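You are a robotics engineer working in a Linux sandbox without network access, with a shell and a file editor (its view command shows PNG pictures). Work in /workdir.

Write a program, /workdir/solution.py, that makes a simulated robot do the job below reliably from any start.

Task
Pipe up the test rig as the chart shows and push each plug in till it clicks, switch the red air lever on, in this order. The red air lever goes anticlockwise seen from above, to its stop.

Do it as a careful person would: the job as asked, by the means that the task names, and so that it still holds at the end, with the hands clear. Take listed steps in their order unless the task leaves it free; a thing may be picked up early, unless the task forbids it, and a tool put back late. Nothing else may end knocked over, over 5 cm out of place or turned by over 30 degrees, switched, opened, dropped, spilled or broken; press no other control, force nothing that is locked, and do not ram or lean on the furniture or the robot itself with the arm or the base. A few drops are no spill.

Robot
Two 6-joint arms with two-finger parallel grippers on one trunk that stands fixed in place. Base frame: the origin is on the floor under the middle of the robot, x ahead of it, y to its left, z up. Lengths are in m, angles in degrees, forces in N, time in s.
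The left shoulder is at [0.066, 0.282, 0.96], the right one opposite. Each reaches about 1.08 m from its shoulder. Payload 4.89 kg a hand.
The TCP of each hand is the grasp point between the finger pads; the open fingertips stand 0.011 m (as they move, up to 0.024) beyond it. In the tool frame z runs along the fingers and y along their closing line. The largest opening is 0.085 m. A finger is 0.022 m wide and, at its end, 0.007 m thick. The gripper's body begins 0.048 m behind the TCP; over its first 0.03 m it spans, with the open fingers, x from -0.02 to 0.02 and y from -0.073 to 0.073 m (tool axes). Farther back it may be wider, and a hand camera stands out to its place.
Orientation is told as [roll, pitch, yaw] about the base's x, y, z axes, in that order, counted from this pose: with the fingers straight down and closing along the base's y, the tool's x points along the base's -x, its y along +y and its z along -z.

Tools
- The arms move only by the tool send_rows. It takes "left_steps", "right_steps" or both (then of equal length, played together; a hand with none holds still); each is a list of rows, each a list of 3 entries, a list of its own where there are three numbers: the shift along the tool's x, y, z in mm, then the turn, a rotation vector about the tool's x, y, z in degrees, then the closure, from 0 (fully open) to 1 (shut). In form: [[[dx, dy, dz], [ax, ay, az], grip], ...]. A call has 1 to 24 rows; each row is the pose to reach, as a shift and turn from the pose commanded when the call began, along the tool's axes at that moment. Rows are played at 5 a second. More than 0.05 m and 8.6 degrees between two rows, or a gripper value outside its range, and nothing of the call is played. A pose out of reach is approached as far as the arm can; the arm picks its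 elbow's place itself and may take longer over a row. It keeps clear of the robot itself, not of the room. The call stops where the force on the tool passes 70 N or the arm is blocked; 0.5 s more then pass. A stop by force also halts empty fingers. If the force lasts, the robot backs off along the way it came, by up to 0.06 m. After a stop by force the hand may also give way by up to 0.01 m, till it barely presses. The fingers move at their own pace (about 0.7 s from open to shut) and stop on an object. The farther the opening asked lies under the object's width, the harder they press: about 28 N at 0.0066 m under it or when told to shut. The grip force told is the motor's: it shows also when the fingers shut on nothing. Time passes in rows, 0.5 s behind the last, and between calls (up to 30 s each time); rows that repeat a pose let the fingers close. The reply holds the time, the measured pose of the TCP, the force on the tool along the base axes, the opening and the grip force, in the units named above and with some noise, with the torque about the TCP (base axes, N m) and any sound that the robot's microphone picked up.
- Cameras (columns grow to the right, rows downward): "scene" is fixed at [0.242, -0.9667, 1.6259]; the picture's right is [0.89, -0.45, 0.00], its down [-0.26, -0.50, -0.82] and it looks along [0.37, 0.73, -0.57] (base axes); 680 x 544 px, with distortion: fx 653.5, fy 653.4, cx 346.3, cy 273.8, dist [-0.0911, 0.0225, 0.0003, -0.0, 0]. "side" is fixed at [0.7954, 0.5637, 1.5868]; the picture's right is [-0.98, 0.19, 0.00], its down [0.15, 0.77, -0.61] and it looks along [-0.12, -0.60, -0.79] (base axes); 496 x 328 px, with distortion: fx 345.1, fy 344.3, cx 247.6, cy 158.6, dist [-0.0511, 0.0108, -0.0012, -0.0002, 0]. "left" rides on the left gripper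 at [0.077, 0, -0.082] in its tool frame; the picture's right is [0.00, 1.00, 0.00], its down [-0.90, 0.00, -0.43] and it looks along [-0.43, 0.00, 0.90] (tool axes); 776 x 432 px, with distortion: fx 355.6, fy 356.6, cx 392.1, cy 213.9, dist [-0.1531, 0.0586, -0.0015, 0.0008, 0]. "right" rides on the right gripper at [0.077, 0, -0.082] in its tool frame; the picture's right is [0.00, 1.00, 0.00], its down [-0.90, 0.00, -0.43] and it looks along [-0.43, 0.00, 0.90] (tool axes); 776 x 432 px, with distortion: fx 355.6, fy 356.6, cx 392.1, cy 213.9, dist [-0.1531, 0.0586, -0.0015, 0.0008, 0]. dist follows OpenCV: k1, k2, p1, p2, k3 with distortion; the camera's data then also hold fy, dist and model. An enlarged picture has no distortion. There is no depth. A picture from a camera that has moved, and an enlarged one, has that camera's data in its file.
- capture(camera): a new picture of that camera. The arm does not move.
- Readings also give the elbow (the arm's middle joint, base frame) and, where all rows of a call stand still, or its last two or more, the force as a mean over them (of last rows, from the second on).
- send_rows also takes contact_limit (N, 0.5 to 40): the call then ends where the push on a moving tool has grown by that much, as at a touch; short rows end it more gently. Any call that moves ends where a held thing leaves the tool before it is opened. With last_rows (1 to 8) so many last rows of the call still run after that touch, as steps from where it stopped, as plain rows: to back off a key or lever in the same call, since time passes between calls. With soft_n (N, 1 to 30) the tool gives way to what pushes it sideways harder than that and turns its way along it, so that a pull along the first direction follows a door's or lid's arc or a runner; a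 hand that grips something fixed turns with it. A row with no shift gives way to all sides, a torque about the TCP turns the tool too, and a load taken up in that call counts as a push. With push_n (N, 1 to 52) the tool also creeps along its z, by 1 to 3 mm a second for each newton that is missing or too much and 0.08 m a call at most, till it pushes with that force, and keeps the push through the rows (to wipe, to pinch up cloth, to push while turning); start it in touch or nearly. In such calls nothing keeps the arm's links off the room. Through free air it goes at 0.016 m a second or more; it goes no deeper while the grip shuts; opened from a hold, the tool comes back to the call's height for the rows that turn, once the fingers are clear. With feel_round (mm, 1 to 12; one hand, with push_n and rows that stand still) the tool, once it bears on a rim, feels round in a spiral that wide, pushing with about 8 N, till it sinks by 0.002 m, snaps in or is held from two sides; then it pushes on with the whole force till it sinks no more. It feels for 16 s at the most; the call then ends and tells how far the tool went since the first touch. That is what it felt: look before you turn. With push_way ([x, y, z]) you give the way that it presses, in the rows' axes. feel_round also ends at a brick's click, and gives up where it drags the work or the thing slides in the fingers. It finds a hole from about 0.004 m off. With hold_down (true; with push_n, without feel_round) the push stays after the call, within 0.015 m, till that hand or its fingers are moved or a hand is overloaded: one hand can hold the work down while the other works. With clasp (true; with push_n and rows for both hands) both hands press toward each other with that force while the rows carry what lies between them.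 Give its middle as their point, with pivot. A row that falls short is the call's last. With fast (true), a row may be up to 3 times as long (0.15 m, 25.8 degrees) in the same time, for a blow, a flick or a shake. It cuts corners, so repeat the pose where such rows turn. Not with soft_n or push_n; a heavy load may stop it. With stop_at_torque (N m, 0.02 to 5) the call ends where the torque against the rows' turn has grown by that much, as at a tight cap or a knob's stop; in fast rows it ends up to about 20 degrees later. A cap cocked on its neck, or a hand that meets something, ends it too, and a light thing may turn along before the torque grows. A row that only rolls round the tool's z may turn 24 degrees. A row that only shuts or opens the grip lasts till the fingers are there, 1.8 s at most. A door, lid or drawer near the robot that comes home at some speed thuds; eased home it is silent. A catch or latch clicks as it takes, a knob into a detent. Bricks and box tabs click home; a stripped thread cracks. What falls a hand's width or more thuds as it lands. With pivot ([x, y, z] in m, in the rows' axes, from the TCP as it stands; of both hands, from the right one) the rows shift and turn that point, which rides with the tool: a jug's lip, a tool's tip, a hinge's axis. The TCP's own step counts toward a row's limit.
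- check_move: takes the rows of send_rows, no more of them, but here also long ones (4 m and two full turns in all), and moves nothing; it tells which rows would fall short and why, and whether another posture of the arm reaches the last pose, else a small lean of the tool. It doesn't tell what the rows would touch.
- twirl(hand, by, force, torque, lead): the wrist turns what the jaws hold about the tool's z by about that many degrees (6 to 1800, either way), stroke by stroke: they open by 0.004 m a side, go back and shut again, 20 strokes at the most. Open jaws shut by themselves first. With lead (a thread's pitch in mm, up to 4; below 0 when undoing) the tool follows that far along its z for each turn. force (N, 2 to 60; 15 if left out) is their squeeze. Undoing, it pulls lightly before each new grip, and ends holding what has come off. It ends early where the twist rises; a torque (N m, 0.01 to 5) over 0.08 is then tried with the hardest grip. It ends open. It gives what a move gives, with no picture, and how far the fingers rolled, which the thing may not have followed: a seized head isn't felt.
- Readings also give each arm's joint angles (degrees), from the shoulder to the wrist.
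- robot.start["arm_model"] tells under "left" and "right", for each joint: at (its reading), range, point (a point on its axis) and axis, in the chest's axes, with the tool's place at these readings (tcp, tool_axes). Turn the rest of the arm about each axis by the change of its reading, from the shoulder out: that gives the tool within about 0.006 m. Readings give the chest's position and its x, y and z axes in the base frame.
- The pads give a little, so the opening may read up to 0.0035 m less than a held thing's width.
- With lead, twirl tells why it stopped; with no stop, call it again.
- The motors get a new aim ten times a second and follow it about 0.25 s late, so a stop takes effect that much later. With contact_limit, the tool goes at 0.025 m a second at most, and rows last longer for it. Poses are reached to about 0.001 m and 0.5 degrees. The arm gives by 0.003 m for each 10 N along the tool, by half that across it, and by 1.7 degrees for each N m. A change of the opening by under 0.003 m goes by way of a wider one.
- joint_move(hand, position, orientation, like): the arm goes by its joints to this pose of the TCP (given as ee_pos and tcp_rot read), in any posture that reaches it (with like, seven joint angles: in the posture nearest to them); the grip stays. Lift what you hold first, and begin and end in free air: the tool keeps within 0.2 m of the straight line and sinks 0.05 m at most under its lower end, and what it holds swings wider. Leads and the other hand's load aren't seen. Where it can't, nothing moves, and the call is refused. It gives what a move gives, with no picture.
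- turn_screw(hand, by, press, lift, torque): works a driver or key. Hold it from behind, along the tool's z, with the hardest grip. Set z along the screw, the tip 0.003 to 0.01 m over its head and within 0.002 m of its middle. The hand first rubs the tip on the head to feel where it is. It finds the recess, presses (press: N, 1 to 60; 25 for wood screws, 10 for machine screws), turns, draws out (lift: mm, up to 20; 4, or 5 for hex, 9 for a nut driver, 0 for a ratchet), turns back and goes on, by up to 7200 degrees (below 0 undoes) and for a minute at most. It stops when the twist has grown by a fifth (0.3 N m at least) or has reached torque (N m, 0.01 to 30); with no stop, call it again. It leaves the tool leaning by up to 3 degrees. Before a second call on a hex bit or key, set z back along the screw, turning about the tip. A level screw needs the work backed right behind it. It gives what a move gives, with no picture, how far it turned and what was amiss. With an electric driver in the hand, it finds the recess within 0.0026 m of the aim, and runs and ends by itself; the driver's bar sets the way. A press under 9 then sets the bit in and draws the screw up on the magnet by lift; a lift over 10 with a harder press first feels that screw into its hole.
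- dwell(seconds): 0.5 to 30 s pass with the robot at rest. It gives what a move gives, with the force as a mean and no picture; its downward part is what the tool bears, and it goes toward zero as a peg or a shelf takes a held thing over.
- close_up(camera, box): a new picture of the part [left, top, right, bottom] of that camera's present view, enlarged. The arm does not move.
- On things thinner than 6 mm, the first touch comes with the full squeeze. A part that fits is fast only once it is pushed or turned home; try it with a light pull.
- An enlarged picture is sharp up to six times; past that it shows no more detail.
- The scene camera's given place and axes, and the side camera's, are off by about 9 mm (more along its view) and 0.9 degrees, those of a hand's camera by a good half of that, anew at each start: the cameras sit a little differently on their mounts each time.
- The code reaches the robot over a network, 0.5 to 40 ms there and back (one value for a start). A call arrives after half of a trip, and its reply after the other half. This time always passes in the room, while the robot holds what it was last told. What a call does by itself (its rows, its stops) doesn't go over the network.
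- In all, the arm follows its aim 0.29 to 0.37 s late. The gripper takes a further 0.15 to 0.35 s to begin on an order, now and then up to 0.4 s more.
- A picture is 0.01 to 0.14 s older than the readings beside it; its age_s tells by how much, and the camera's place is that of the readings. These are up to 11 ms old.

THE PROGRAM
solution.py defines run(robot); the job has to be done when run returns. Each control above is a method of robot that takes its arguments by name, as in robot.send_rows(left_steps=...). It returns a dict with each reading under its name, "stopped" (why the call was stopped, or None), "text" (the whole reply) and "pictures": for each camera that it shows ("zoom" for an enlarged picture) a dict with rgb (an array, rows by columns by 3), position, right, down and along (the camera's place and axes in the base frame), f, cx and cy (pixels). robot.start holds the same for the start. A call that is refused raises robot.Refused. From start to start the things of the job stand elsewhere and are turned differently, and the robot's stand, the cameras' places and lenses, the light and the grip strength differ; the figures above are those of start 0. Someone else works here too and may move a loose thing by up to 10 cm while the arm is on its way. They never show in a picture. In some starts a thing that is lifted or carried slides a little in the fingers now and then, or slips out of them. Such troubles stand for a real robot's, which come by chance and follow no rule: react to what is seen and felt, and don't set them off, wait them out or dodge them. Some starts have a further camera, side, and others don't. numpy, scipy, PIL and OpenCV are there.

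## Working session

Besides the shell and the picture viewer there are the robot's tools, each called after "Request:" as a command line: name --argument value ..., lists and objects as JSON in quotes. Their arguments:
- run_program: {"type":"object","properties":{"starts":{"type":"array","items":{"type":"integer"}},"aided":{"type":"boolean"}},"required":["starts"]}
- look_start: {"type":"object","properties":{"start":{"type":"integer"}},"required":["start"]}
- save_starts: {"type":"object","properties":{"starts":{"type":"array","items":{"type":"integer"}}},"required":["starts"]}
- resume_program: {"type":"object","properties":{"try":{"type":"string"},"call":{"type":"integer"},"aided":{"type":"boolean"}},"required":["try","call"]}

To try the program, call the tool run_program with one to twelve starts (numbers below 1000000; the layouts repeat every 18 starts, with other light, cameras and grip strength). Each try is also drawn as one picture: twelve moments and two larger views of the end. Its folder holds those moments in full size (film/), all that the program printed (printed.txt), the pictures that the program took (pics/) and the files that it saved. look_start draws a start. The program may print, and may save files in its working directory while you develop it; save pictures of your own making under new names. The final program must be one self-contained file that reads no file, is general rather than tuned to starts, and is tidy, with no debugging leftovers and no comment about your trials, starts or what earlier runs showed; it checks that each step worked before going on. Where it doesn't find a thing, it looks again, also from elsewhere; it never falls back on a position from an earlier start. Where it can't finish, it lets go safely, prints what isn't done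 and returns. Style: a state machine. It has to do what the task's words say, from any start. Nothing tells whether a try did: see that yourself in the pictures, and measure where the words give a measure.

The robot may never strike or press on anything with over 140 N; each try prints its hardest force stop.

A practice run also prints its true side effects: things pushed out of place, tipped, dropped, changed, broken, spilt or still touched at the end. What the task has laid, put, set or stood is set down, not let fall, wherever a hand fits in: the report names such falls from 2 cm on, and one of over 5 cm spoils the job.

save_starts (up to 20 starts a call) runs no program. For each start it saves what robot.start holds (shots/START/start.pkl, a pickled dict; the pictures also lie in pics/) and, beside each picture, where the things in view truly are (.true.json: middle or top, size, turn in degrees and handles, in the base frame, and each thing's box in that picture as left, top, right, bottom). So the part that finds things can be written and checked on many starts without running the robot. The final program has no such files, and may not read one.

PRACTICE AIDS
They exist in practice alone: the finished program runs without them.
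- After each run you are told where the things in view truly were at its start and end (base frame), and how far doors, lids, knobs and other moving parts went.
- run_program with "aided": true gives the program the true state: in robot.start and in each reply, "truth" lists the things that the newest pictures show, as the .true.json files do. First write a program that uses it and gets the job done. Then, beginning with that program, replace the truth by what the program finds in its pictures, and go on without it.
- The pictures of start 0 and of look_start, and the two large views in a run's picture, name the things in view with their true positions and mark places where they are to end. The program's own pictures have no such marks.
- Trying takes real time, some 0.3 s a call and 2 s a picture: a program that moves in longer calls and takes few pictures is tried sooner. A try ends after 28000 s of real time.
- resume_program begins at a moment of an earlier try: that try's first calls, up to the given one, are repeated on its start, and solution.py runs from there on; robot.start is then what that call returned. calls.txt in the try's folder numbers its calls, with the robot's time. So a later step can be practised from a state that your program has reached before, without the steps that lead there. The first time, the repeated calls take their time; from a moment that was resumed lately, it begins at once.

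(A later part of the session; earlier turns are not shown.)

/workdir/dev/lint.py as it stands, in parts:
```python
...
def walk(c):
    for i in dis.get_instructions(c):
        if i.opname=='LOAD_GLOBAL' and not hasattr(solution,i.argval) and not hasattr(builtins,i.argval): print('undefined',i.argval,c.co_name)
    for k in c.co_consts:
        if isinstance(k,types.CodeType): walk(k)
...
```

View /workdir/runs/023_start308/film.png

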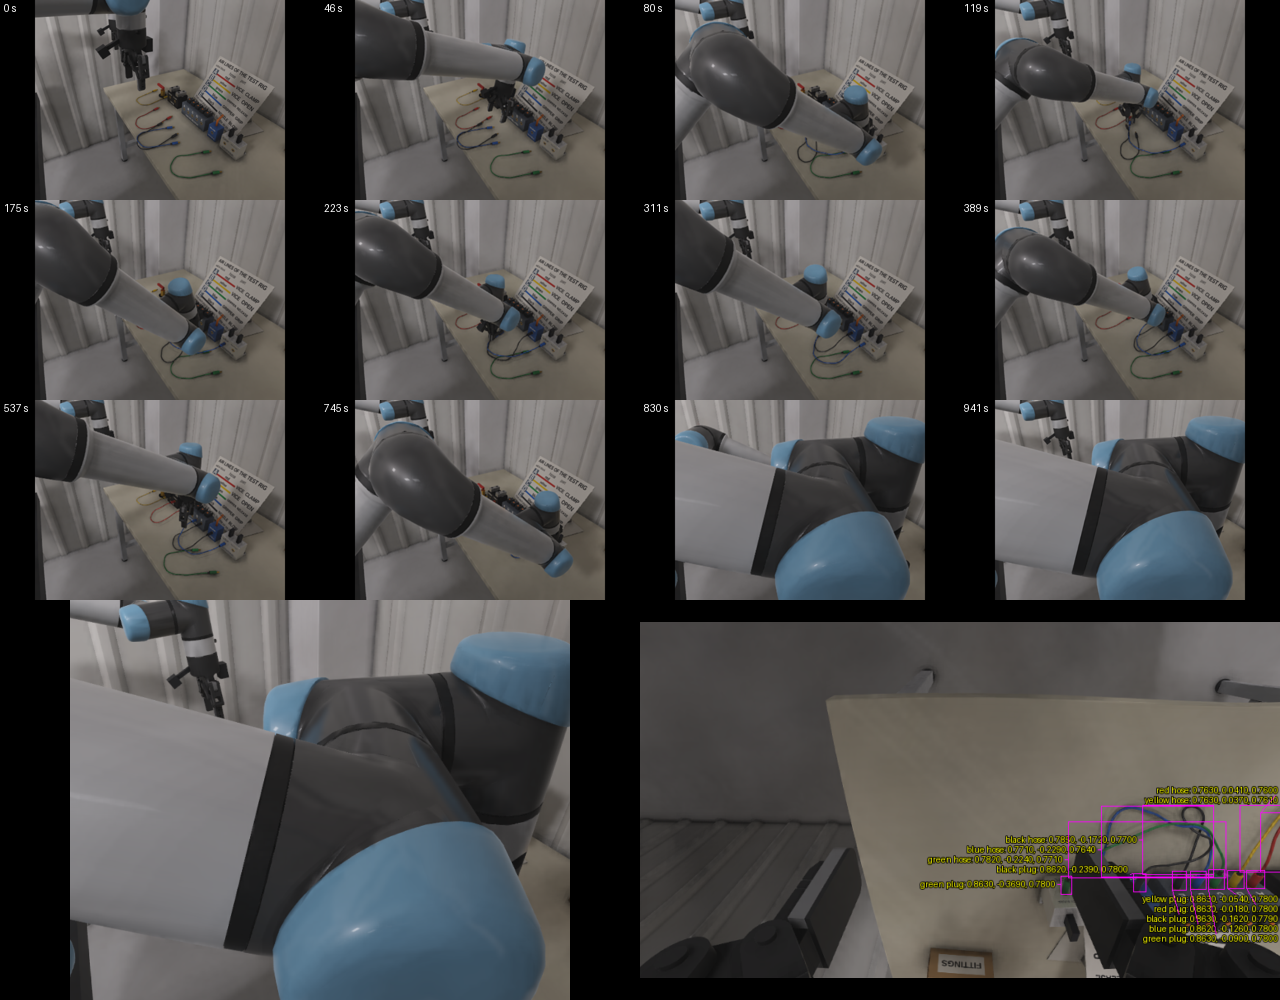

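```bash
cd /workdir && cmp solution.py dev/final_c.txt && echo same; python -c "
print([(s, s%18) for s in (312,313,314,315,316,317,326,344,331,323,329,334)])"
```

```text
same
[(312, 6), (313, 7), (314, 8), (315, 9), (316, 10), (317, 11), (326, 2), (344, 2), (331, 7), (323, 17), (329, 5), (334, 10)]
```

Request:
run_program --starts '[312,313,314,315,316,317,326,344,331,323,329,334]' --aided false

```text
start 312: the program ran to its end; ended at 701 s after 378 calls; force stops 0; side effects: none; picture: runs/024_start312/film.png
truly, at the start (base frame, m): yellow hose middle [0.656, 0.329, 0.743]; yellow plug middle [0.776, 0.316, 0.746], turned -123.0 degrees; yellow plug middle [0.716, 0.224, 0.746], turned -123.0 degrees; red hose middle [0.698, 0.108, 0.743]; red plug middle [0.793, 0.181, 0.746], turned -80.0 degrees; red plug middle [0.813, 0.072, 0.746], turned -80.0 degrees; black hose middle [0.6, 0.082, 0.743]; black plug middle [0.708, 0.134, 0.747], turned -93.0 degrees; black plug middle [0.706, 0.024, 0.746], turned -91.0 degrees; blue hose middle [0.625, -0.108, 0.743]; blue plug middle [0.725, -0.042, 0.746], turned -84.0 degrees; blue plug middle [0.737, -0.152, 0.746], turned -84.0 degrees; green hose middle [0.586, -0.256, 0.742]; green plug middle [0.69, -0.197, 0.746], turned -87.0 degrees; green plug middle [0.695, -0.306, 0.746], turned -87.0 degrees; red air lever middle [0.88, 0.296, 0.798], turned to 0.0 degrees (shut 0.0, open 90.0)
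truly, at the end (base frame, m): yellow hose middle [0.762, 0.085, 0.764]; yellow plug middle [0.863, 0.176, 0.78], turned -90.0 degrees; yellow plug middle [0.863, -0.004, 0.78], turned -90.0 degrees; red hose middle [0.758, 0.08, 0.76]; red plug middle [0.863, 0.124, 0.78], turned -90.0 degrees; red plug middle [0.863, 0.032, 0.78], turned -90.0 degrees; black hose middle [0.758, -0.152, 0.76]; black plug middle [0.863, -0.112, 0.78], turned -90.0 degrees; black plug middle [0.863, -0.19, 0.78], turned -90.0 degrees; blue hose middle [0.766, -0.174, 0.759]; blue plug middle [0.863, -0.076, 0.78], turned -90.0 degrees; blue plug middle [0.863, -0.271, 0.78], turned -90.0 degrees; green hose middle [0.783, -0.179, 0.77]; green plug middle [0.863, -0.04, 0.78], turned -90.0 degrees; green plug middle [0.863, -0.319, 0.78], turned -90.0 degrees; red air lever middle [0.854, 0.27, 0.798], turned to 90.0 degrees (shut 0.0, open 90.0)
truly, parts that move: red air lever turns from 0 (shut) to 90 (open) degrees: 0 at the start, 0 to 90 on the way, 90 at the end
The chart joins these ports, counted from the right: {'red': [7, 8], 'yellow': [6, 9], 'green': [0, 5], 'blue': [1, 4], 'black': [2, 3]}
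A blue plug clicked into port 1.
A blue plug clicked into port 4.
A black plug clicked into port 2.
Could not bring it before its port: it slipped out.
A black plug clicked into port 3.
A red plug clicked into port 7.
Could not push it in till it clicks: the plug does not sit well in the fingers.
A red plug clicked into port 8.
A green plug clicked into port 5.
A green plug clicked into port 0.
A yellow plug clicked into port 6.
A yellow plug clicked into port 9.
The air lever has turned by 89 degrees to its stop.
Done: the rig is piped up and the air is on.

start 313: the program ran to its end; ended at 729 s after 400 calls; force stops 0; side effects: none; picture: runs/024_start313/film.png
truly, at the start (base frame, m): yellow hose middle [0.654, 0.247, 0.743]; yellow plug middle [0.747, 0.324, 0.746], turned -78.0 degrees; yellow plug middle [0.771, 0.216, 0.746], turned -78.0 degrees; red hose middle [0.681, 0.079, 0.743]; red plug middle [0.775, 0.153, 0.746], turned -79.0 degrees; red plug middle [0.796, 0.045, 0.746], turned -79.0 degrees; black hose middle [0.644, -0.073, 0.744]; black plug middle [0.728, 0.013, 0.746], turned -71.0 degrees; black plug middle [0.764, -0.091, 0.746], turned -72.0 degrees; blue hose middle [0.696, -0.15, 0.743]; blue plug middle [0.816, -0.137, 0.746], turned -111.0 degrees; blue plug middle [0.777, -0.24, 0.746], turned -111.0 degrees; green hose middle [0.574, -0.306, 0.74]; green plug middle [0.694, -0.312, 0.746], turned -120.0 degrees; green plug middle [0.64, -0.407, 0.746], turned -120.0 degrees; red air lever middle [0.88, 0.296, 0.798], turned to 0.0 degrees (shut 0.0, open 90.0)
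truly, at the end (base frame, m): yellow hose middle [0.762, 0.085, 0.764]; yellow plug middle [0.863, 0.176, 0.78], turned -90.0 degrees; yellow plug middle [0.863, -0.004, 0.78], turned -90.0 degrees; red hose middle [0.758, 0.08, 0.76]; red plug middle [0.863, 0.124, 0.78], turned -90.0 degrees; red plug middle [0.863, 0.032, 0.78], turned -90.0 degrees; black hose middle [0.759, -0.144, 0.76]; black plug middle [0.863, -0.112, 0.78], turned -91.0 degrees; black plug middle [0.863, -0.19, 0.78], turned -90.0 degrees; blue hose middle [0.764, -0.174, 0.764]; blue plug middle [0.863, -0.076, 0.78], turned -90.0 degrees; blue plug middle [0.863, -0.271, 0.78], turned -90.0 degrees; green hose middle [0.782, -0.178, 0.772]; green plug middle [0.863, -0.04, 0.78], turned -90.0 degrees; green plug middle [0.863, -0.319, 0.78], turned -91.0 degrees; red air lever middle [0.854, 0.27, 0.798], turned to 90.0 degrees (shut 0.0, open 90.0)
truly, parts that move: red air lever turns from 0 (shut) to 90 (open) degrees: 0 at the start, 0 to 90 on the way, 90 at the end
The chart joins these ports, counted from the right: {'red': [7, 8], 'yellow': [6, 9], 'green': [0, 5], 'blue': [1, 4], 'black': [2, 3]}
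A black plug clicked into port 2.
A black plug clicked into port 3.
A red plug clicked into port 7.
A red plug clicked into port 8.
Shifting a blue plug to a free place.
Could not push it in till it clicks: the plug does not sit well in the fingers.
A blue plug clicked into port 1.
Shifting a blue plug to a free place.
A blue plug clicked into port 4.
A yellow plug clicked into port 6.
A yellow plug clicked into port 9.
A green plug clicked into port 5.
A green plug clicked into port 0.
The air lever has turned by 90 degrees to its stop.
Done: the rig is piped up and the air is on.

start 314: the program ran to its end; ended at 628 s after 334 calls; force stops 0; side effects: none; picture: runs/024_start314/film.png
truly, at the start (base frame, m): yellow hose middle [0.728, 0.334, 0.743]; yellow plug middle [0.844, 0.365, 0.746], turned -102.0 degrees; yellow plug middle [0.821, 0.258, 0.746], turned -102.0 degrees; red hose middle [0.705, 0.139, 0.743]; red plug middle [0.82, 0.174, 0.746], turned -100.0 degrees; red plug middle [0.801, 0.066, 0.746], turned -100.0 degrees; black hose middle [0.609, -0.002, 0.743]; black plug middle [0.729, 0.002, 0.746], turned -115.0 degrees; black plug middle [0.682, -0.097, 0.746], turned -115.0 degrees; blue hose middle [0.727, -0.151, 0.743]; blue plug middle [0.831, -0.078, 0.746], turned -89.0 degrees; blue plug middle [0.832, -0.188, 0.746], turned -89.0 degrees; green hose middle [0.696, -0.341, 0.743]; green plug middle [0.815, -0.323, 0.746], turned -109.0 degrees; green plug middle [0.78, -0.427, 0.746], turned -109.0 degrees; red air lever middle [0.88, 0.296, 0.798], turned to 0.0 degrees (shut 0.0, open 90.0)
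truly, at the end (base frame, m): yellow hose middle [0.763, 0.085, 0.763]; yellow plug middle [0.863, 0.176, 0.78], turned -90.0 degrees; yellow plug middle [0.863, -0.004, 0.78], turned -90.0 degrees; red hose middle [0.758, 0.08, 0.759]; red plug middle [0.863, 0.124, 0.78], turned -90.0 degrees; red plug middle [0.863, 0.032, 0.78], turned -90.0 degrees; black hose middle [0.757, -0.152, 0.759]; black plug middle [0.863, -0.112, 0.779], turned -90.0 degrees; black plug middle [0.863, -0.19, 0.779], turned -90.0 degrees; blue hose middle [0.767, -0.183, 0.758]; blue plug middle [0.863, -0.076, 0.779], turned -91.0 degrees; blue plug middle [0.863, -0.271, 0.78], turned -90.0 degrees; green hose middle [0.783, -0.179, 0.769]; green plug middle [0.863, -0.04, 0.78], turned -90.0 degrees; green plug middle [0.863, -0.319, 0.78], turned -89.0 degrees; red air lever middle [0.854, 0.27, 0.798], turned to 90.0 degrees (shut 0.0, open 90.0)
truly, parts that move: red air lever turns from 0 (shut) to 90 (open) degrees: 0 at the start, 0 to 90 on the way, 90 at the end
The chart joins these ports, counted from the right: {'red': [7, 8], 'yellow': [6, 9], 'green': [0, 5], 'blue': [1, 4], 'black': [2, 3]}
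A blue plug clicked into port 1.
A blue plug clicked into port 4.
A black plug clicked into port 2.
A black plug clicked into port 3.
A red plug clicked into port 7.
A red plug clicked into port 8.
A yellow plug clicked into port 6.
A yellow plug clicked into port 9.
A green plug clicked into port 5.
A green plug clicked into port 0.
The air lever has turned by 91 degrees to its stop.
Done: the rig is piped up and the air is on.

start 315: the program ran to its end; ended at 656 s after 356 calls; force stops 0; side effects: none; picture: runs/024_start315/film.png
truly, at the start (base frame, m): yellow hose middle [0.717, 0.173, 0.743]; yellow plug middle [0.805, 0.256, 0.746], turned -74.0 degrees; yellow plug middle [0.835, 0.15, 0.746], turned -74.0 degrees; red hose middle [0.708, -0.067, 0.743]; red plug middle [0.819, -0.019, 0.746], turned -94.0 degrees; red plug middle [0.811, -0.129, 0.746], turned -94.0 degrees; black hose middle [0.686, -0.027, 0.744]; black plug middle [0.798, 0.018, 0.746], turned -95.0 degrees; black plug middle [0.788, -0.091, 0.746], turned -96.0 degrees; blue hose middle [0.6, -0.179, 0.743]; blue plug middle [0.715, -0.143, 0.746], turned -100.0 degrees; blue plug middle [0.696, -0.251, 0.746], turned -100.0 degrees; green hose middle [0.698, -0.445, 0.743]; green plug middle [0.808, -0.396, 0.746], turned -93.0 degrees; green plug middle [0.802, -0.506, 0.746], turned -93.0 degrees; red air lever middle [0.88, 0.196, 0.798], turned to 0.0 degrees (shut 0.0, open 90.0)
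truly, at the end (base frame, m): yellow hose middle [0.762, -0.016, 0.764]; yellow plug middle [0.863, 0.076, 0.78], turned -89.0 degrees; yellow plug middle [0.863, -0.104, 0.78], turned -90.0 degrees; red hose middle [0.758, -0.019, 0.76]; red plug middle [0.863, 0.024, 0.78], turned -90.0 degrees; red plug middle [0.863, -0.068, 0.78], turned -89.0 degrees; black hose middle [0.758, -0.25, 0.76]; black plug middle [0.863, -0.212, 0.779], turned -90.0 degrees; black plug middle [0.863, -0.29, 0.78], turned -90.0 degrees; blue hose middle [0.766, -0.274, 0.759]; blue plug middle [0.863, -0.176, 0.78], turned -90.0 degrees; blue plug middle [0.863, -0.371, 0.78], turned -90.0 degrees; green hose middle [0.783, -0.278, 0.77]; green plug middle [0.863, -0.14, 0.78], turned -90.0 degrees; green plug middle [0.863, -0.419, 0.78], turned -90.0 degrees; red air lever middle [0.854, 0.17, 0.798], turned to 90.0 degrees (shut 0.0, open 90.0)
truly, parts that move: red air lever turns from 0 (shut) to 90 (open) degrees: 0 at the start, 0 to 90 on the way, 90 at the end
The chart joins these ports, counted from the right: {'red': [7, 8], 'yellow': [6, 9], 'green': [0, 5], 'blue': [1, 4], 'black': [2, 3]}
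A blue plug clicked into port 1.
A blue plug clicked into port 4.
A black plug clicked into port 2.
Shifting a black plug to a free place.
A black plug clicked into port 3.
A red plug clicked into port 8.
A red plug clicked into port 7.
A yellow plug clicked into port 6.
A yellow plug clicked into port 9.
A green plug clicked into port 5.
A green plug clicked into port 0.
The air lever has turned by 91 degrees to its stop.
Done: the rig is piped up and the air is on.

start 316: the program ran to its end; ended at 667 s after 354 calls; force stops 0; side effects: none; picture: runs/024_start316/film.png
truly, at the start (base frame, m): yellow hose middle [0.756, 0.318, 0.743]; yellow plug middle [0.877, 0.319, 0.746], turned -116.0 degrees; yellow plug middle [0.828, 0.221, 0.746], turned -116.0 degrees; red hose middle [0.697, 0.041, 0.744]; red plug middle [0.813, 0.072, 0.746], turned -102.0 degrees; red plug middle [0.79, -0.036, 0.746], turned -102.0 degrees; black hose middle [0.71, -0.048, 0.743]; black plug middle [0.818, 0.001, 0.746], turned -94.0 degrees; black plug middle [0.816, -0.109, 0.746], turned -93.0 degrees; blue hose middle [0.591, -0.13, 0.742]; blue plug middle [0.675, -0.044, 0.746], turned -71.0 degrees; blue plug middle [0.71, -0.148, 0.746], turned -71.0 degrees; green hose middle [0.681, -0.319, 0.743]; green plug middle [0.799, -0.294, 0.746], turned -105.0 degrees; green plug middle [0.77, -0.4, 0.746], turned -105.0 degrees; red air lever middle [0.88, 0.296, 0.798], turned to 0.0 degrees (shut 0.0, open 90.0)
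truly, at the end (base frame, m): yellow hose middle [0.762, 0.084, 0.764]; yellow plug middle [0.863, 0.176, 0.78], turned -89.0 degrees; yellow plug middle [0.863, -0.004, 0.78], turned -89.0 degrees; red hose middle [0.758, 0.077, 0.76]; red plug middle [0.863, 0.124, 0.78], turned -89.0 degrees; red plug middle [0.863, 0.032, 0.78], turned -90.0 degrees; black hose middle [0.758, -0.146, 0.76]; black plug middle [0.863, -0.112, 0.78], turned -90.0 degrees; black plug middle [0.863, -0.19, 0.78], turned -90.0 degrees; blue hose middle [0.765, -0.175, 0.762]; blue plug middle [0.863, -0.076, 0.78], turned -90.0 degrees; blue plug middle [0.863, -0.271, 0.78], turned -90.0 degrees; green hose middle [0.782, -0.179, 0.77]; green plug middle [0.863, -0.04, 0.78], turned -90.0 degrees; green plug middle [0.863, -0.319, 0.78], turned -90.0 degrees; red air lever middle [0.854, 0.27, 0.798], turned to 90.0 degrees (shut 0.0, open 90.0)
truly, parts that move: red air lever turns from 0 (shut) to 90 (open) degrees: 0 at the start, 0 to 90 on the way, 90 at the end
The chart joins these ports, counted from the right: {'red': [7, 8], 'yellow': [6, 9], 'green': [0, 5], 'blue': [1, 4], 'black': [2, 3]}
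A blue plug clicked into port 1.
A blue plug clicked into port 4.
A black plug clicked into port 2.
A black plug clicked into port 3.
A red plug clicked into port 8.
Shifting a red plug to a free place.
A red plug clicked into port 7.
A yellow plug clicked into port 6.
A yellow plug clicked into port 9.
A green plug clicked into port 5.
A green plug clicked into port 0.
The air lever has turned by 91 degrees to its stop.
Done: the rig is piped up and the air is on.

start 317: the program ran to its end; ended at 659 s after 355 calls; force stops 0; side effects: none; picture: runs/024_start317/film.png
truly, at the start (base frame, m): yellow hose middle [0.726, 0.385, 0.743]; yellow plug middle [0.843, 0.413, 0.746], turned -104.0 degrees; yellow plug middle [0.816, 0.306, 0.746], turned -104.0 degrees; red hose middle [0.686, 0.254, 0.743]; red plug middle [0.807, 0.259, 0.746], turned -115.0 degrees; red plug middle [0.76, 0.159, 0.746], turned -115.0 degrees; black hose middle [0.642, 0.043, 0.744]; black plug middle [0.741, 0.114, 0.746], turned -80.0 degrees; black plug middle [0.755, 0.005, 0.747], turned -81.0 degrees; blue hose middle [0.682, -0.056, 0.743]; blue plug middle [0.802, -0.062, 0.746], turned -120.0 degrees; blue plug middle [0.747, -0.157, 0.746], turned -119.0 degrees; green hose middle [0.721, -0.369, 0.743]; green plug middle [0.796, -0.274, 0.746], turned -66.0 degrees; green plug middle [0.842, -0.375, 0.746], turned -66.0 degrees; red air lever middle [0.88, 0.346, 0.798], turned to 0.0 degrees (shut 0.0, open 90.0)
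truly, at the end (base frame, m): yellow hose middle [0.762, 0.134, 0.763]; yellow plug middle [0.863, 0.226, 0.78], turned -89.0 degrees; yellow plug middle [0.863, 0.046, 0.78], turned -89.0 degrees; red hose middle [0.758, 0.131, 0.76]; red plug middle [0.863, 0.174, 0.78], turned -90.0 degrees; red plug middle [0.863, 0.082, 0.78], turned -90.0 degrees; black hose middle [0.758, -0.1, 0.76]; black plug middle [0.863, -0.062, 0.78], turned -90.0 degrees; black plug middle [0.863, -0.14, 0.78], turned -90.0 degrees; blue hose middle [0.766, -0.124, 0.759]; blue plug middle [0.863, -0.026, 0.78], turned -89.0 degrees; blue plug middle [0.863, -0.221, 0.78], turned -90.0 degrees; green hose middle [0.783, -0.129, 0.77]; green plug middle [0.863, 0.01, 0.78], turned -90.0 degrees; green plug middle [0.863, -0.269, 0.781], turned -90.0 degrees; red air lever middle [0.854, 0.32, 0.798], turned to 90.0 degrees (shut 0.0, open 90.0)
truly, parts that move: red air lever turns from 0 (shut) to 90 (open) degrees: 0 at the start, 0 to 90 on the way, 90 at the end
The chart joins these ports, counted from the right: {'red': [7, 8], 'yellow': [6, 9], 'green': [0, 5], 'blue': [1, 4], 'black': [2, 3]}
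A blue plug clicked into port 1.
A blue plug clicked into port 4.
Could not bring it before its port: it slipped out.
A black plug clicked into port 2.
A black plug clicked into port 3.
A red plug clicked into port 7.
A red plug clicked into port 8.
A yellow plug clicked into port 6.
A yellow plug clicked into port 9.
A green plug clicked into port 5.
A green plug clicked into port 0.
The air lever has turned by 91 degrees to its stop.
Done: the rig is piped up and the air is on.

start 326: the program ran to its end; ended at 814 s after 454 calls; force stops 0; side effects: none; picture: runs/024_start326/film.png
truly, at the start (base frame, m): yellow hose middle [0.767, 0.224, 0.743]; yellow plug middle [0.864, 0.296, 0.746], turned -81.0 degrees; yellow plug middle [0.881, 0.187, 0.746], turned -81.0 degrees; red hose middle [0.671, 0.028, 0.743]; red plug middle [0.766, 0.101, 0.746], turned -80.0 degrees; red plug middle [0.786, -0.007, 0.746], turned -80.0 degrees; black hose middle [0.619, -0.102, 0.744]; black plug middle [0.715, -0.029, 0.747], turned -77.0 degrees; black plug middle [0.734, -0.139, 0.746], turned -81.0 degrees; blue hose middle [0.624, -0.097, 0.745]; blue plug middle [0.745, -0.078, 0.746], turned -109.0 degrees; blue plug middle [0.707, -0.183, 0.746], turned -106.0 degrees; green hose middle [0.677, -0.31, 0.743]; green plug middle [0.796, -0.296, 0.746], turned -111.0 degrees; green plug middle [0.758, -0.399, 0.746], turned -111.0 degrees; red air lever middle [0.88, 0.246, 0.798], turned to 0.0 degrees (shut 0.0, open 90.0)
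truly, at the end (base frame, m): yellow hose middle [0.762, 0.035, 0.764]; yellow plug middle [0.863, 0.126, 0.78], turned -90.0 degrees; yellow plug middle [0.863, -0.054, 0.78], turned -90.0 degrees; red hose middle [0.758, 0.031, 0.76]; red plug middle [0.863, 0.074, 0.78], turned -90.0 degrees; red plug middle [0.863, -0.018, 0.78], turned -90.0 degrees; black hose middle [0.758, -0.205, 0.758]; black plug middle [0.863, -0.162, 0.78], turned -90.0 degrees; black plug middle [0.863, -0.24, 0.78], turned -90.0 degrees; blue hose middle [0.765, -0.223, 0.762]; blue plug middle [0.863, -0.126, 0.779], turned -91.0 degrees; blue plug middle [0.863, -0.321, 0.78], turned -90.0 degrees; green hose middle [0.783, -0.229, 0.769]; green plug middle [0.863, -0.09, 0.78], turned -90.0 degrees; green plug middle [0.863, -0.369, 0.78], turned -90.0 degrees; red air lever middle [0.854, 0.22, 0.798], turned to 90.0 degrees (shut 0.0, open 90.0)
truly, parts that move: red air lever turns from 0 (shut) to 90 (open) degrees: 0 at the start, 0 to 90 on the way, 90 at the end
The chart joins these ports, counted from the right: {'red': [7, 8], 'yellow': [6, 9], 'green': [0, 5], 'blue': [1, 4], 'black': [2, 3]}
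A blue plug clicked into port 1.
A blue plug clicked into port 4.
Shifting a black plug to a free place.
A black plug clicked into port 2.
Shifting a black plug to a free place.
Could not draw a badly lying plug to a free place: it did not come all the way.
Shifting a black plug to a free place.
A black plug clicked into port 3.
A red plug clicked into port 7.
A red plug clicked into port 8.
Shifting a green plug to a free place.
A green plug clicked into port 5.
A green plug clicked into port 0.
Shifting a yellow plug to a free place.
A yellow plug clicked into port 6.
A yellow plug clicked into port 9.
Pushing the blue plug in port 4 home again.
The air lever has turned by 90 degrees to its stop.
Done: the rig is piped up and the air is on.

start 344: the program ran to its end; ended at 1037 s after 566 calls; force stops 0; side effects: none; picture: runs/024_start344/film.png
truly, at the start (base frame, m): yellow hose middle [0.767, 0.224, 0.743]; yellow plug middle [0.864, 0.296, 0.746], turned -81.0 degrees; yellow plug middle [0.881, 0.187, 0.746], turned -81.0 degrees; red hose middle [0.671, 0.028, 0.743]; red plug middle [0.766, 0.101, 0.746], turned -80.0 degrees; red plug middle [0.786, -0.007, 0.746], turned -80.0 degrees; black hose middle [0.619, -0.102, 0.744]; black plug middle [0.715, -0.029, 0.747], turned -77.0 degrees; black plug middle [0.734, -0.139, 0.746], turned -81.0 degrees; blue hose middle [0.624, -0.097, 0.745]; blue plug middle [0.745, -0.078, 0.746], turned -109.0 degrees; blue plug middle [0.707, -0.183, 0.746], turned -106.0 degrees; green hose middle [0.677, -0.31, 0.743]; green plug middle [0.796, -0.296, 0.746], turned -111.0 degrees; green plug middle [0.758, -0.399, 0.746], turned -111.0 degrees; red air lever middle [0.88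, 0.246, 0.798], turned to 0.0 degrees (shut 0.0, open 90.0)
truly, at the end (base frame, m): yellow hose middle [0.762, 0.034, 0.763]; yellow plug middle [0.863, 0.126, 0.78], turned -90.0 degrees; yellow plug middle [0.863, -0.054, 0.78], turned -89.0 degrees; red hose middle [0.758, 0.03, 0.76]; red plug middle [0.863, 0.074, 0.78], turned -90.0 degrees; red plug middle [0.863, -0.018, 0.78], turned -90.0 degrees; black hose middle [0.757, -0.202, 0.759]; black plug middle [0.863, -0.162, 0.78], turned -90.0 degrees; black plug middle [0.863, -0.24, 0.78], turned -90.0 degrees; blue hose middle [0.764, -0.222, 0.762]; blue plug middle [0.862, -0.126, 0.779], turned -89.0 degrees; blue plug middle [0.863, -0.321, 0.78], turned -91.0 degrees; green hose middle [0.783, -0.229, 0.769]; green plug middle [0.863, -0.09, 0.78], turned -90.0 degrees; green plug middle [0.863, -0.369, 0.78], turned -91.0 degrees; red air lever middle [0.854, 0.22, 0.798], turned to 90.0 degrees (shut 0.0, open 90.0)
truly, parts that move: red air lever turns from 0 (shut) to 90 (open) degrees: 0 at the start, 0 to 90 on the way, 90 at the end
The chart joins these ports, counted from the right: {'red': [7, 8], 'yellow': [6, 9], 'green': [0, 5], 'blue': [1, 4], 'black': [2, 3]}
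A blue plug clicked into port 1.
Shifting a blue plug to a free place.
A blue plug clicked into port 4.
Shifting a black plug to a free place.
A black plug clicked into port 2.
Shifting a black plug to a free place.
Could not draw a badly lying plug to a free place: it did not come all the way.
Shifting a black plug to a free place.
Could not take the plug: the plug does not sit well in the fingers.
Shifting a black plug to a free place.
Shifting a black plug to a free place.
Could not draw a badly lying plug to a free place: it did not come all the way.
Shifting a black plug to a free place.
A black plug clicked into port 3.
A red plug clicked into port 7.
A red plug clicked into port 8.
Shifting a green plug to a free place.
Shifting a green plug to a free place.
A green plug clicked into port 5.
A green plug clicked into port 0.
Shifting a yellow plug to a free place.
A yellow plug clicked into port 6.
A yellow plug clicked into port 9.
The air lever has turned by 91 degrees to its stop.
Done: the rig is piped up and the air is on.

start 331: the program ran to its end; ended at 784 s after 440 calls; force stops 0; side effects: none; picture: runs/024_start331/film.png
truly, at the start (base frame, m): yellow hose middle [0.654, 0.247, 0.743]; yellow plug middle [0.747, 0.324, 0.746], turned -78.0 degrees; yellow plug middle [0.771, 0.216, 0.746], turned -78.0 degrees; red hose middle [0.681, 0.079, 0.743]; red plug middle [0.775, 0.153, 0.746], turned -79.0 degrees; red plug middle [0.796, 0.045, 0.746], turned -79.0 degrees; black hose middle [0.644, -0.073, 0.744]; black plug middle [0.728, 0.013, 0.746], turned -71.0 degrees; black plug middle [0.764, -0.091, 0.746], turned -72.0 degrees; blue hose middle [0.696, -0.15, 0.743]; blue plug middle [0.816, -0.137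, 0.746], turned -111.0 degrees; blue plug middle [0.777, -0.24, 0.746], turned -111.0 degrees; green hose middle [0.574, -0.306, 0.74]; green plug middle [0.694, -0.312, 0.746], turned -120.0 degrees; green plug middle [0.64, -0.407, 0.746], turned -120.0 degrees; red air lever middle [0.88, 0.296, 0.798], turned to 0.0 degrees (shut 0.0, open 90.0)
truly, at the end (base frame, m): yellow hose middle [0.762, 0.084, 0.763]; yellow plug middle [0.863, 0.176, 0.78], turned -90.0 degrees; yellow plug middle [0.863, -0.004, 0.78], turned -90.0 degrees; red hose middle [0.758, 0.08, 0.76]; red plug middle [0.863, 0.124, 0.78], turned -90.0 degrees; red plug middle [0.863, 0.032, 0.78], turned -90.0 degrees; black hose middle [0.758, -0.15, 0.759]; black plug middle [0.863, -0.112, 0.78], turned -90.0 degrees; black plug middle [0.862, -0.19, 0.78], turned -90.0 degrees; blue hose middle [0.765, -0.174, 0.76]; blue plug middle [0.863, -0.076, 0.78], turned -90.0 degrees; blue plug middle [0.863, -0.271, 0.78], turned -90.0 degrees; green hose middle [0.782, -0.178, 0.77]; green plug middle [0.863, -0.04, 0.78], turned -90.0 degrees; green plug middle [0.863, -0.319, 0.78], turned -91.0 degrees; red air lever middle [0.854, 0.27, 0.798], turned to 90.0 degrees (shut 0.0, open 90.0)
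truly, parts that move: red air lever turns from 0 (shut) to 90 (open) degrees: 0 at the start, 0 to 90 on the way, 90 at the end
The chart joins these ports, counted from the right: {'red': [7, 8], 'yellow': [6, 9], 'green': [0, 5], 'blue': [1, 4], 'black': [2, 3]}
A black plug clicked into port 2.
Could not push it in till it clicks: the plug does not sit well in the fingers.
Shifting a black plug to a free place.
A black plug clicked into port 3.
A red plug clicked into port 7.
A red plug clicked into port 8.
Shifting a blue plug to a free place.
A blue plug clicked into port 1.
Could not take the plug: more than the plug lies between the fingers.
Shifting a blue plug to a free place.
A blue plug clicked into port 4.
A yellow plug clicked into port 6.
A yellow plug clicked into port 9.
A green plug clicked into port 5.
A green plug clicked into port 0.
The air lever has turned by 91 degrees to its stop.
Done: the rig is piped up and the air is on.

start 323: the program ran to its end; ended at 848 s after 473 calls; force stops 0; side effects: none; picture: runs/024_start323/film.png
truly, at the start (base frame, m): yellow hose middle [0.611, 0.144, 0.744]; yellow plug middle [0.731, 0.153, 0.747], turned -112.0 degrees; yellow plug middle [0.689, 0.053, 0.746], turned -113.0 degrees; red hose middle [0.679, 0.129, 0.743]; red plug middle [0.798, 0.15, 0.746], turned -107.0 degrees; red plug middle [0.765, 0.045, 0.746], turned -107.0 degrees; black hose middle [0.606, -0.095, 0.743]; black plug middle [0.715, -0.043, 0.746], turned -92.0 degrees; black plug middle [0.711, -0.153, 0.747], turned -92.0 degrees; blue hose middle [0.707, -0.125, 0.743]; blue plug middle [0.826, -0.107, 0.746], turned -109.0 degrees; blue plug middle [0.79, -0.211, 0.746], turned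 -109.0 degrees; green hose middle [0.598, -0.445, 0.743]; green plug middle [0.665, -0.345, 0.746], turned -61.0 degrees; green plug middle [0.718, -0.442, 0.746], turned -61.0 degrees; red air lever middle [0.88, 0.246, 0.798], turned to 0.0 degrees (shut 0.0, open 90.0)
truly, at the end (base frame, m): yellow hose middle [0.795, 0.048, 0.765]; yellow plug middle [0.863, -0.054, 0.78], turned -90.0 degrees; yellow plug middle [0.863, 0.126, 0.78], turned -90.0 degrees; red hose middle [0.758, 0.029, 0.758]; red plug middle [0.863, 0.074, 0.779], turned -90.0 degrees; red plug middle [0.862, -0.018, 0.78], turned -91.0 degrees; black hose middle [0.758, -0.203, 0.76]; black plug middle [0.863, -0.162, 0.78], turned -90.0 degrees; black plug middle [0.863, -0.24, 0.78], turned -90.0 degrees; blue hose middle [0.766, -0.224, 0.759]; blue plug middle [0.863, -0.126, 0.78], turned -90.0 degrees; blue plug middle [0.863, -0.321, 0.78], turned -90.0 degrees; green hose middle [0.783, -0.228, 0.77]; green plug middle [0.863, -0.09, 0.78], turned -90.0 degrees; green plug middle [0.863, -0.369, 0.78], turned -91.0 degrees; red air lever middle [0.854, 0.22, 0.798], turned to 90.0 degrees (shut 0.0, open 90.0)
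truly, parts that move: red air lever turns from 0 (shut) to 90 (open) degrees: 0 at the start, 0 to 90 on the way, 90 at the end
The chart joins these ports, counted from the right: {'red': [7, 8], 'yellow': [6, 9], 'green': [0, 5], 'blue': [1, 4], 'black': [2, 3]}
A blue plug clicked into port 1.
A blue plug clicked into port 4.
Shifting a black plug to a free place.
A black plug clicked into port 2.
A black plug clicked into port 3.
A red plug clicked into port 7.
A red plug clicked into port 8.
Shifting a yellow plug to a free place.
Could not draw a badly lying plug to a free place: it did not come all the way.
Shifting a yellow plug to a free place.
A yellow plug clicked into port 6.
Could not look closely at that plug and at what lies round it: the plug no longer lies where it did.
No loose yellow plug is in sight.
Following the yellow hose from its seated plug to draw it in.
Shifting a yellow plug to a free place.
A yellow plug clicked into port 9.
A green plug clicked into port 5.
A green plug clicked into port 0.
The air lever has turned by 91 degrees to its stop.
Done: the rig is piped up and the air is on.

start 329: the program ran to its end; ended at 867 s after 473 calls; force stops 0; side effects: none; picture: runs/024_start329/film.png
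truly, at the start (base frame, m): yellow hose middle [0.632, 0.073, 0.743]; yellow plug middle [0.75, 0.098, 0.746], turned -105.0 degrees; yellow plug middle [0.721, -0.009, 0.746], turned -105.0 degrees; red hose middle [0.716, 0.039, 0.748]; red plug middle [0.819, 0.111, 0.746], turned -88.0 degrees; red plug middle [0.823, 0.001, 0.746], turned -88.0 degrees; black hose middle [0.722, -0.097, 0.743]; black plug middle [0.823, -0.031, 0.746], turned -84.0 degrees; black plug middle [0.834, -0.141, 0.746], turned -84.0 degrees; blue hose middle [0.644, -0.262, 0.743]; blue plug middle [0.735, -0.184, 0.746], turned -77.0 degrees; blue plug middle [0.761, -0.291, 0.746], turned -77.0 degrees; green hose middle [0.76, -0.528, 0.743]; green plug middle [0.818, -0.423, 0.746], turned -56.0 degrees; green plug middle [0.88, -0.514, 0.746], turned -56.0 degrees; red air lever middle [0.88, 0.196, 0.798], turned to 0.0 degrees (shut 0.0, open 90.0)
truly, at the end (base frame, m): yellow hose middle [0.763, -0.015, 0.763]; yellow plug middle [0.863, 0.076, 0.78], turned -89.0 degrees; yellow plug middle [0.863, -0.104, 0.78], turned -89.0 degrees; red hose middle [0.765, -0.055, 0.763]; red plug middle [0.862, 0.024, 0.78], turned -89.0 degrees; red plug middle [0.863, -0.068, 0.78], turned -89.0 degrees; black hose middle [0.758, -0.25, 0.76]; black plug middle [0.863, -0.212, 0.78], turned -90.0 degrees; black plug middle [0.863, -0.29, 0.78], turned -90.0 degrees; blue hose middle [0.766, -0.274, 0.759]; blue plug middle [0.863, -0.176, 0.78], turned -90.0 degrees; blue plug middle [0.863, -0.371, 0.78], turned -90.0 degrees; green hose middle [0.783, -0.279, 0.769]; green plug middle [0.863, -0.14, 0.78], turned -90.0 degrees; green plug middle [0.863, -0.419, 0.78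], turned -90.0 degrees; red air lever middle [0.854, 0.17, 0.798], turned to 90.0 degrees (shut 0.0, open 90.0)
truly, parts that move: red air lever turns from 0 (shut) to 90 (open) degrees: 0 at the start, 0 to 90 on the way, 90 at the end
The chart joins these ports, counted from the right: {'red': [7, 8], 'yellow': [6, 9], 'green': [0, 5], 'blue': [1, 4], 'black': [2, 3]}
A blue plug clicked into port 1.
A blue plug clicked into port 4.
A black plug clicked into port 2.
A black plug clicked into port 3.
A yellow plug clicked into port 6.
Shifting a yellow plug to a free place.
The red hose is in the way of a yellow plug, so it comes first.
A red plug clicked into port 8.
Shifting a red plug to a free place.
Could not draw a badly lying plug to a free place: it did not come all the way.
Shifting a red plug to a free place.
Could not bring it before its port: it slipped out.
A red plug clicked into port 7.
A yellow plug clicked into port 9.
A green plug clicked into port 5.
Shifting a green plug to a free place.
Shifting a green plug to a free place.
A green plug clicked into port 0.
The air lever has turned by 91 degrees to its stop.
Done: the rig is piped up and the air is on.

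start 334: the program ran to its end; ended at 718 s after 375 calls; force stops 0; side effects: none; picture: runs/024_start334/film.png
truly, at the start (base frame, m): yellow hose middle [0.756, 0.318, 0.743]; yellow plug middle [0.877, 0.319, 0.746], turned -116.0 degrees; yellow plug middle [0.828, 0.221, 0.746], turned -116.0 degrees; red hose middle [0.697, 0.041, 0.744]; red plug middle [0.813, 0.072, 0.746], turned -102.0 degrees; red plug middle [0.79, -0.036, 0.746], turned -102.0 degrees; black hose middle [0.71, -0.048, 0.743]; black plug middle [0.818, 0.001, 0.746], turned -94.0 degrees; black plug middle [0.816, -0.109, 0.746], turned -93.0 degrees; blue hose middle [0.591, -0.13, 0.742]; blue plug middle [0.675, -0.044, 0.746], turned -71.0 degrees; blue plug middle [0.71, -0.148, 0.746], turned -71.0 degrees; green hose middle [0.681, -0.319, 0.743]; green plug middle [0.799, -0.294, 0.746], turned -105.0 degrees; green plug middle [0.77, -0.4, 0.746], turned -105.0 degrees; red air lever middle [0.88, 0.296, 0.798], turned to 0.0 degrees (shut 0.0, open 90.0)
truly, at the end (base frame, m): yellow hose middle [0.763, 0.086, 0.763]; yellow plug middle [0.863, 0.176, 0.78], turned -90.0 degrees; yellow plug middle [0.863, -0.004, 0.78], turned -90.0 degrees; red hose middle [0.758, 0.078, 0.76]; red plug middle [0.863, 0.124, 0.78], turned -90.0 degrees; red plug middle [0.863, 0.032, 0.78], turned -90.0 degrees; black hose middle [0.759, -0.143, 0.76]; black plug middle [0.863, -0.112, 0.78], turned -90.0 degrees; black plug middle [0.863, -0.19, 0.78], turned -90.0 degrees; blue hose middle [0.765, -0.176, 0.762]; blue plug middle [0.863, -0.076, 0.78], turned -90.0 degrees; blue plug middle [0.863, -0.271, 0.78], turned -90.0 degrees; green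 hose middle [0.783, -0.179, 0.77]; green plug middle [0.863, -0.04, 0.78], turned -90.0 degrees; green plug middle [0.863, -0.319, 0.78], turned -91.0 degrees; red air lever middle [0.854, 0.27, 0.798], turned to 90.0 degrees (shut 0.0, open 90.0)
truly, parts that move: red air lever turns from 0 (shut) to 90 (open) degrees: 0 at the start, 0 to 90 on the way, 90 at the end
The chart joins these ports, counted from the right: {'red': [7, 8], 'yellow': [6, 9], 'green': [0, 5], 'blue': [1, 4], 'black': [2, 3]}
A blue plug clicked into port 1.
A blue plug clicked into port 4.
A black plug clicked into port 2.
A black plug clicked into port 3.
A red plug clicked into port 8.
Shifting a red plug to a free place.
Shifting a red plug to a free place.
A red plug clicked into port 7.
A yellow plug clicked into port 6.
A yellow plug clicked into port 9.
A green plug clicked into port 5.
A green plug clicked into port 0.
The air lever has turned by 91 degrees to its stop.
Done: the rig is piped up and the air is on.
```

```bash
cd /workdir && ls runs/024_start323/pics | grep png | tail -14; cmp solution.py dev/final_c.txt && echo same
```

```text
478_right.png
482_right.png
487_zoom.png
489_zoom.png
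500_left.png
501_right.png
503_left.png
504_right.png
506_left.png
508_left.png
510_left.png
519_left.png
521_left.png
523_left.png
same
```

View /workdir/runs/024_start323/film.png

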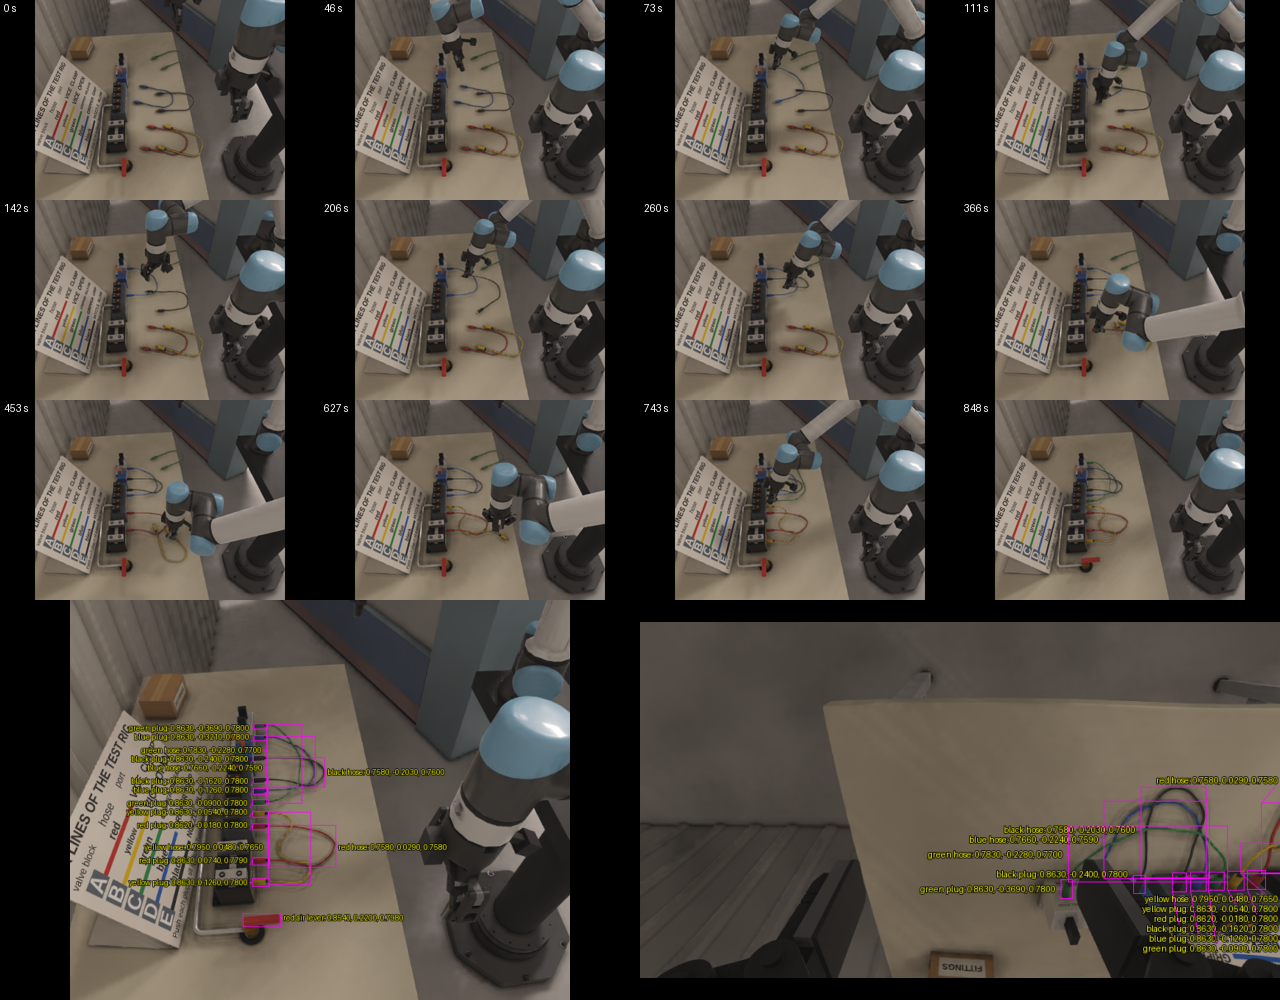

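View /workdir/runs/024_start323/pics/503_left.png

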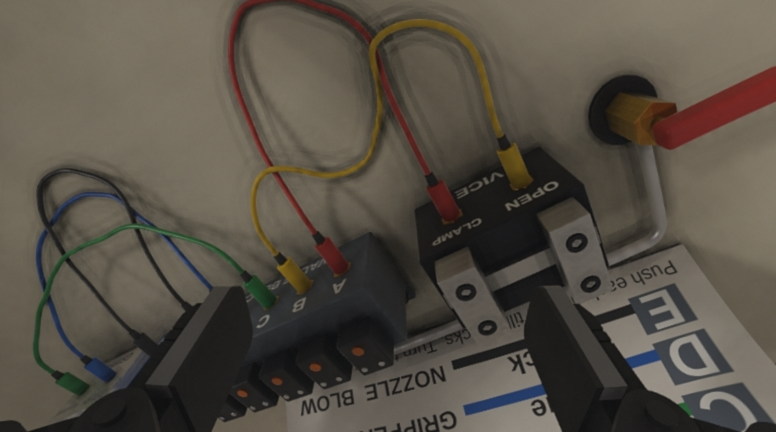

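```bash
cd /workdir && for d in runs/023_* runs/024_*; do echo "$(basename $d): slip=$(grep -c 'slipped out' $d/printed.txt) badhold=$(grep -c 'does not sit well' $d/printed.txt) other=$(grep 'Could not' $d/printed.txt | grep -vcE 'slipped out|does not sit well') reseat=$(grep -c 'home again' $d/printed.txt) unseen=$(grep -c 'No loose' $d/printed.txt) done=$(grep -c '^Done' $d/printed.txt)"; done; grep -n "#" solution.py | grep -iE "start [0-9]|trial|earlier run|tried on" ; python -c "import ast;t=ast.parse(open('solution.py').read());print(sorted({(n.module if isinstance(n,ast.ImportFrom) else n.names[0].name) for n in ast.walk(t) if isinstance(n,(ast.Import,ast.ImportFrom))}))"
```

```text
023_start300: slip=0 badhold=0 other=0 reseat=0 unseen=0 done=1
023_start301: slip=0 badhold=0 other=0 reseat=0 unseen=0 done=1
023_start302: slip=0 badhold=0 other=0 reseat=0 unseen=0 done=1
023_start303: slip=0 badhold=0 other=0 reseat=0 unseen=0 done=1
023_start304: slip=0 badhold=0 other=0 reseat=0 unseen=0 done=1
023_start305: slip=1 badhold=0 other=0 reseat=1 unseen=0 done=1
023_start306: slip=0 badhold=0 other=0 reseat=0 unseen=0 done=1
023_start307: slip=0 badhold=0 other=1 reseat=0 unseen=0 done=1
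023_start308: slip=0 badhold=0 other=2 reseat=0 unseen=0 done=1
023_start309: slip=0 badhold=0 other=0 reseat=0 unseen=0 done=1
023_start310: slip=0 badhold=0 other=0 reseat=0 unseen=0 done=1
023_start311: slip=0 badhold=0 other=0 reseat=0 unseen=0 done=1
024_start312: slip=1 badhold=1 other=0 reseat=0 unseen=0 done=1
024_start313: slip=0 badhold=1 other=0 reseat=0 unseen=0 done=1
024_start314: slip=0 badhold=0 other=0 reseat=0 unseen=0 done=1
024_start315: slip=0 badhold=0 other=0 reseat=0 unseen=0 done=1
024_start316: slip=0 badhold=0 other=0 reseat=0 unseen=0 done=1
024_start317: slip=1 badhold=0 other=0 reseat=0 unseen=0 done=1
024_start323: slip=0 badhold=0 other=2 reseat=0 unseen=1 done=1
024_start326: slip=0 badhold=0 other=1 reseat=1 unseen=0 done=1
024_start329: slip=1 badhold=0 other=1 reseat=0 unseen=0 done=1
024_start331: slip=0 badhold=1 other=1 reseat=0 unseen=0 done=1
024_start334: slip=0 badhold=0 other=0 reseat=0 unseen=0 done=1
024_start344: slip=0 badhold=1 other=2 reseat=0 unseen=0 done=1
['collections', 'cv2', 'dataclasses', 'enum', 'functools', 'itertools', 'numpy', 'scipy', 'scipy.spatial.transform']
```

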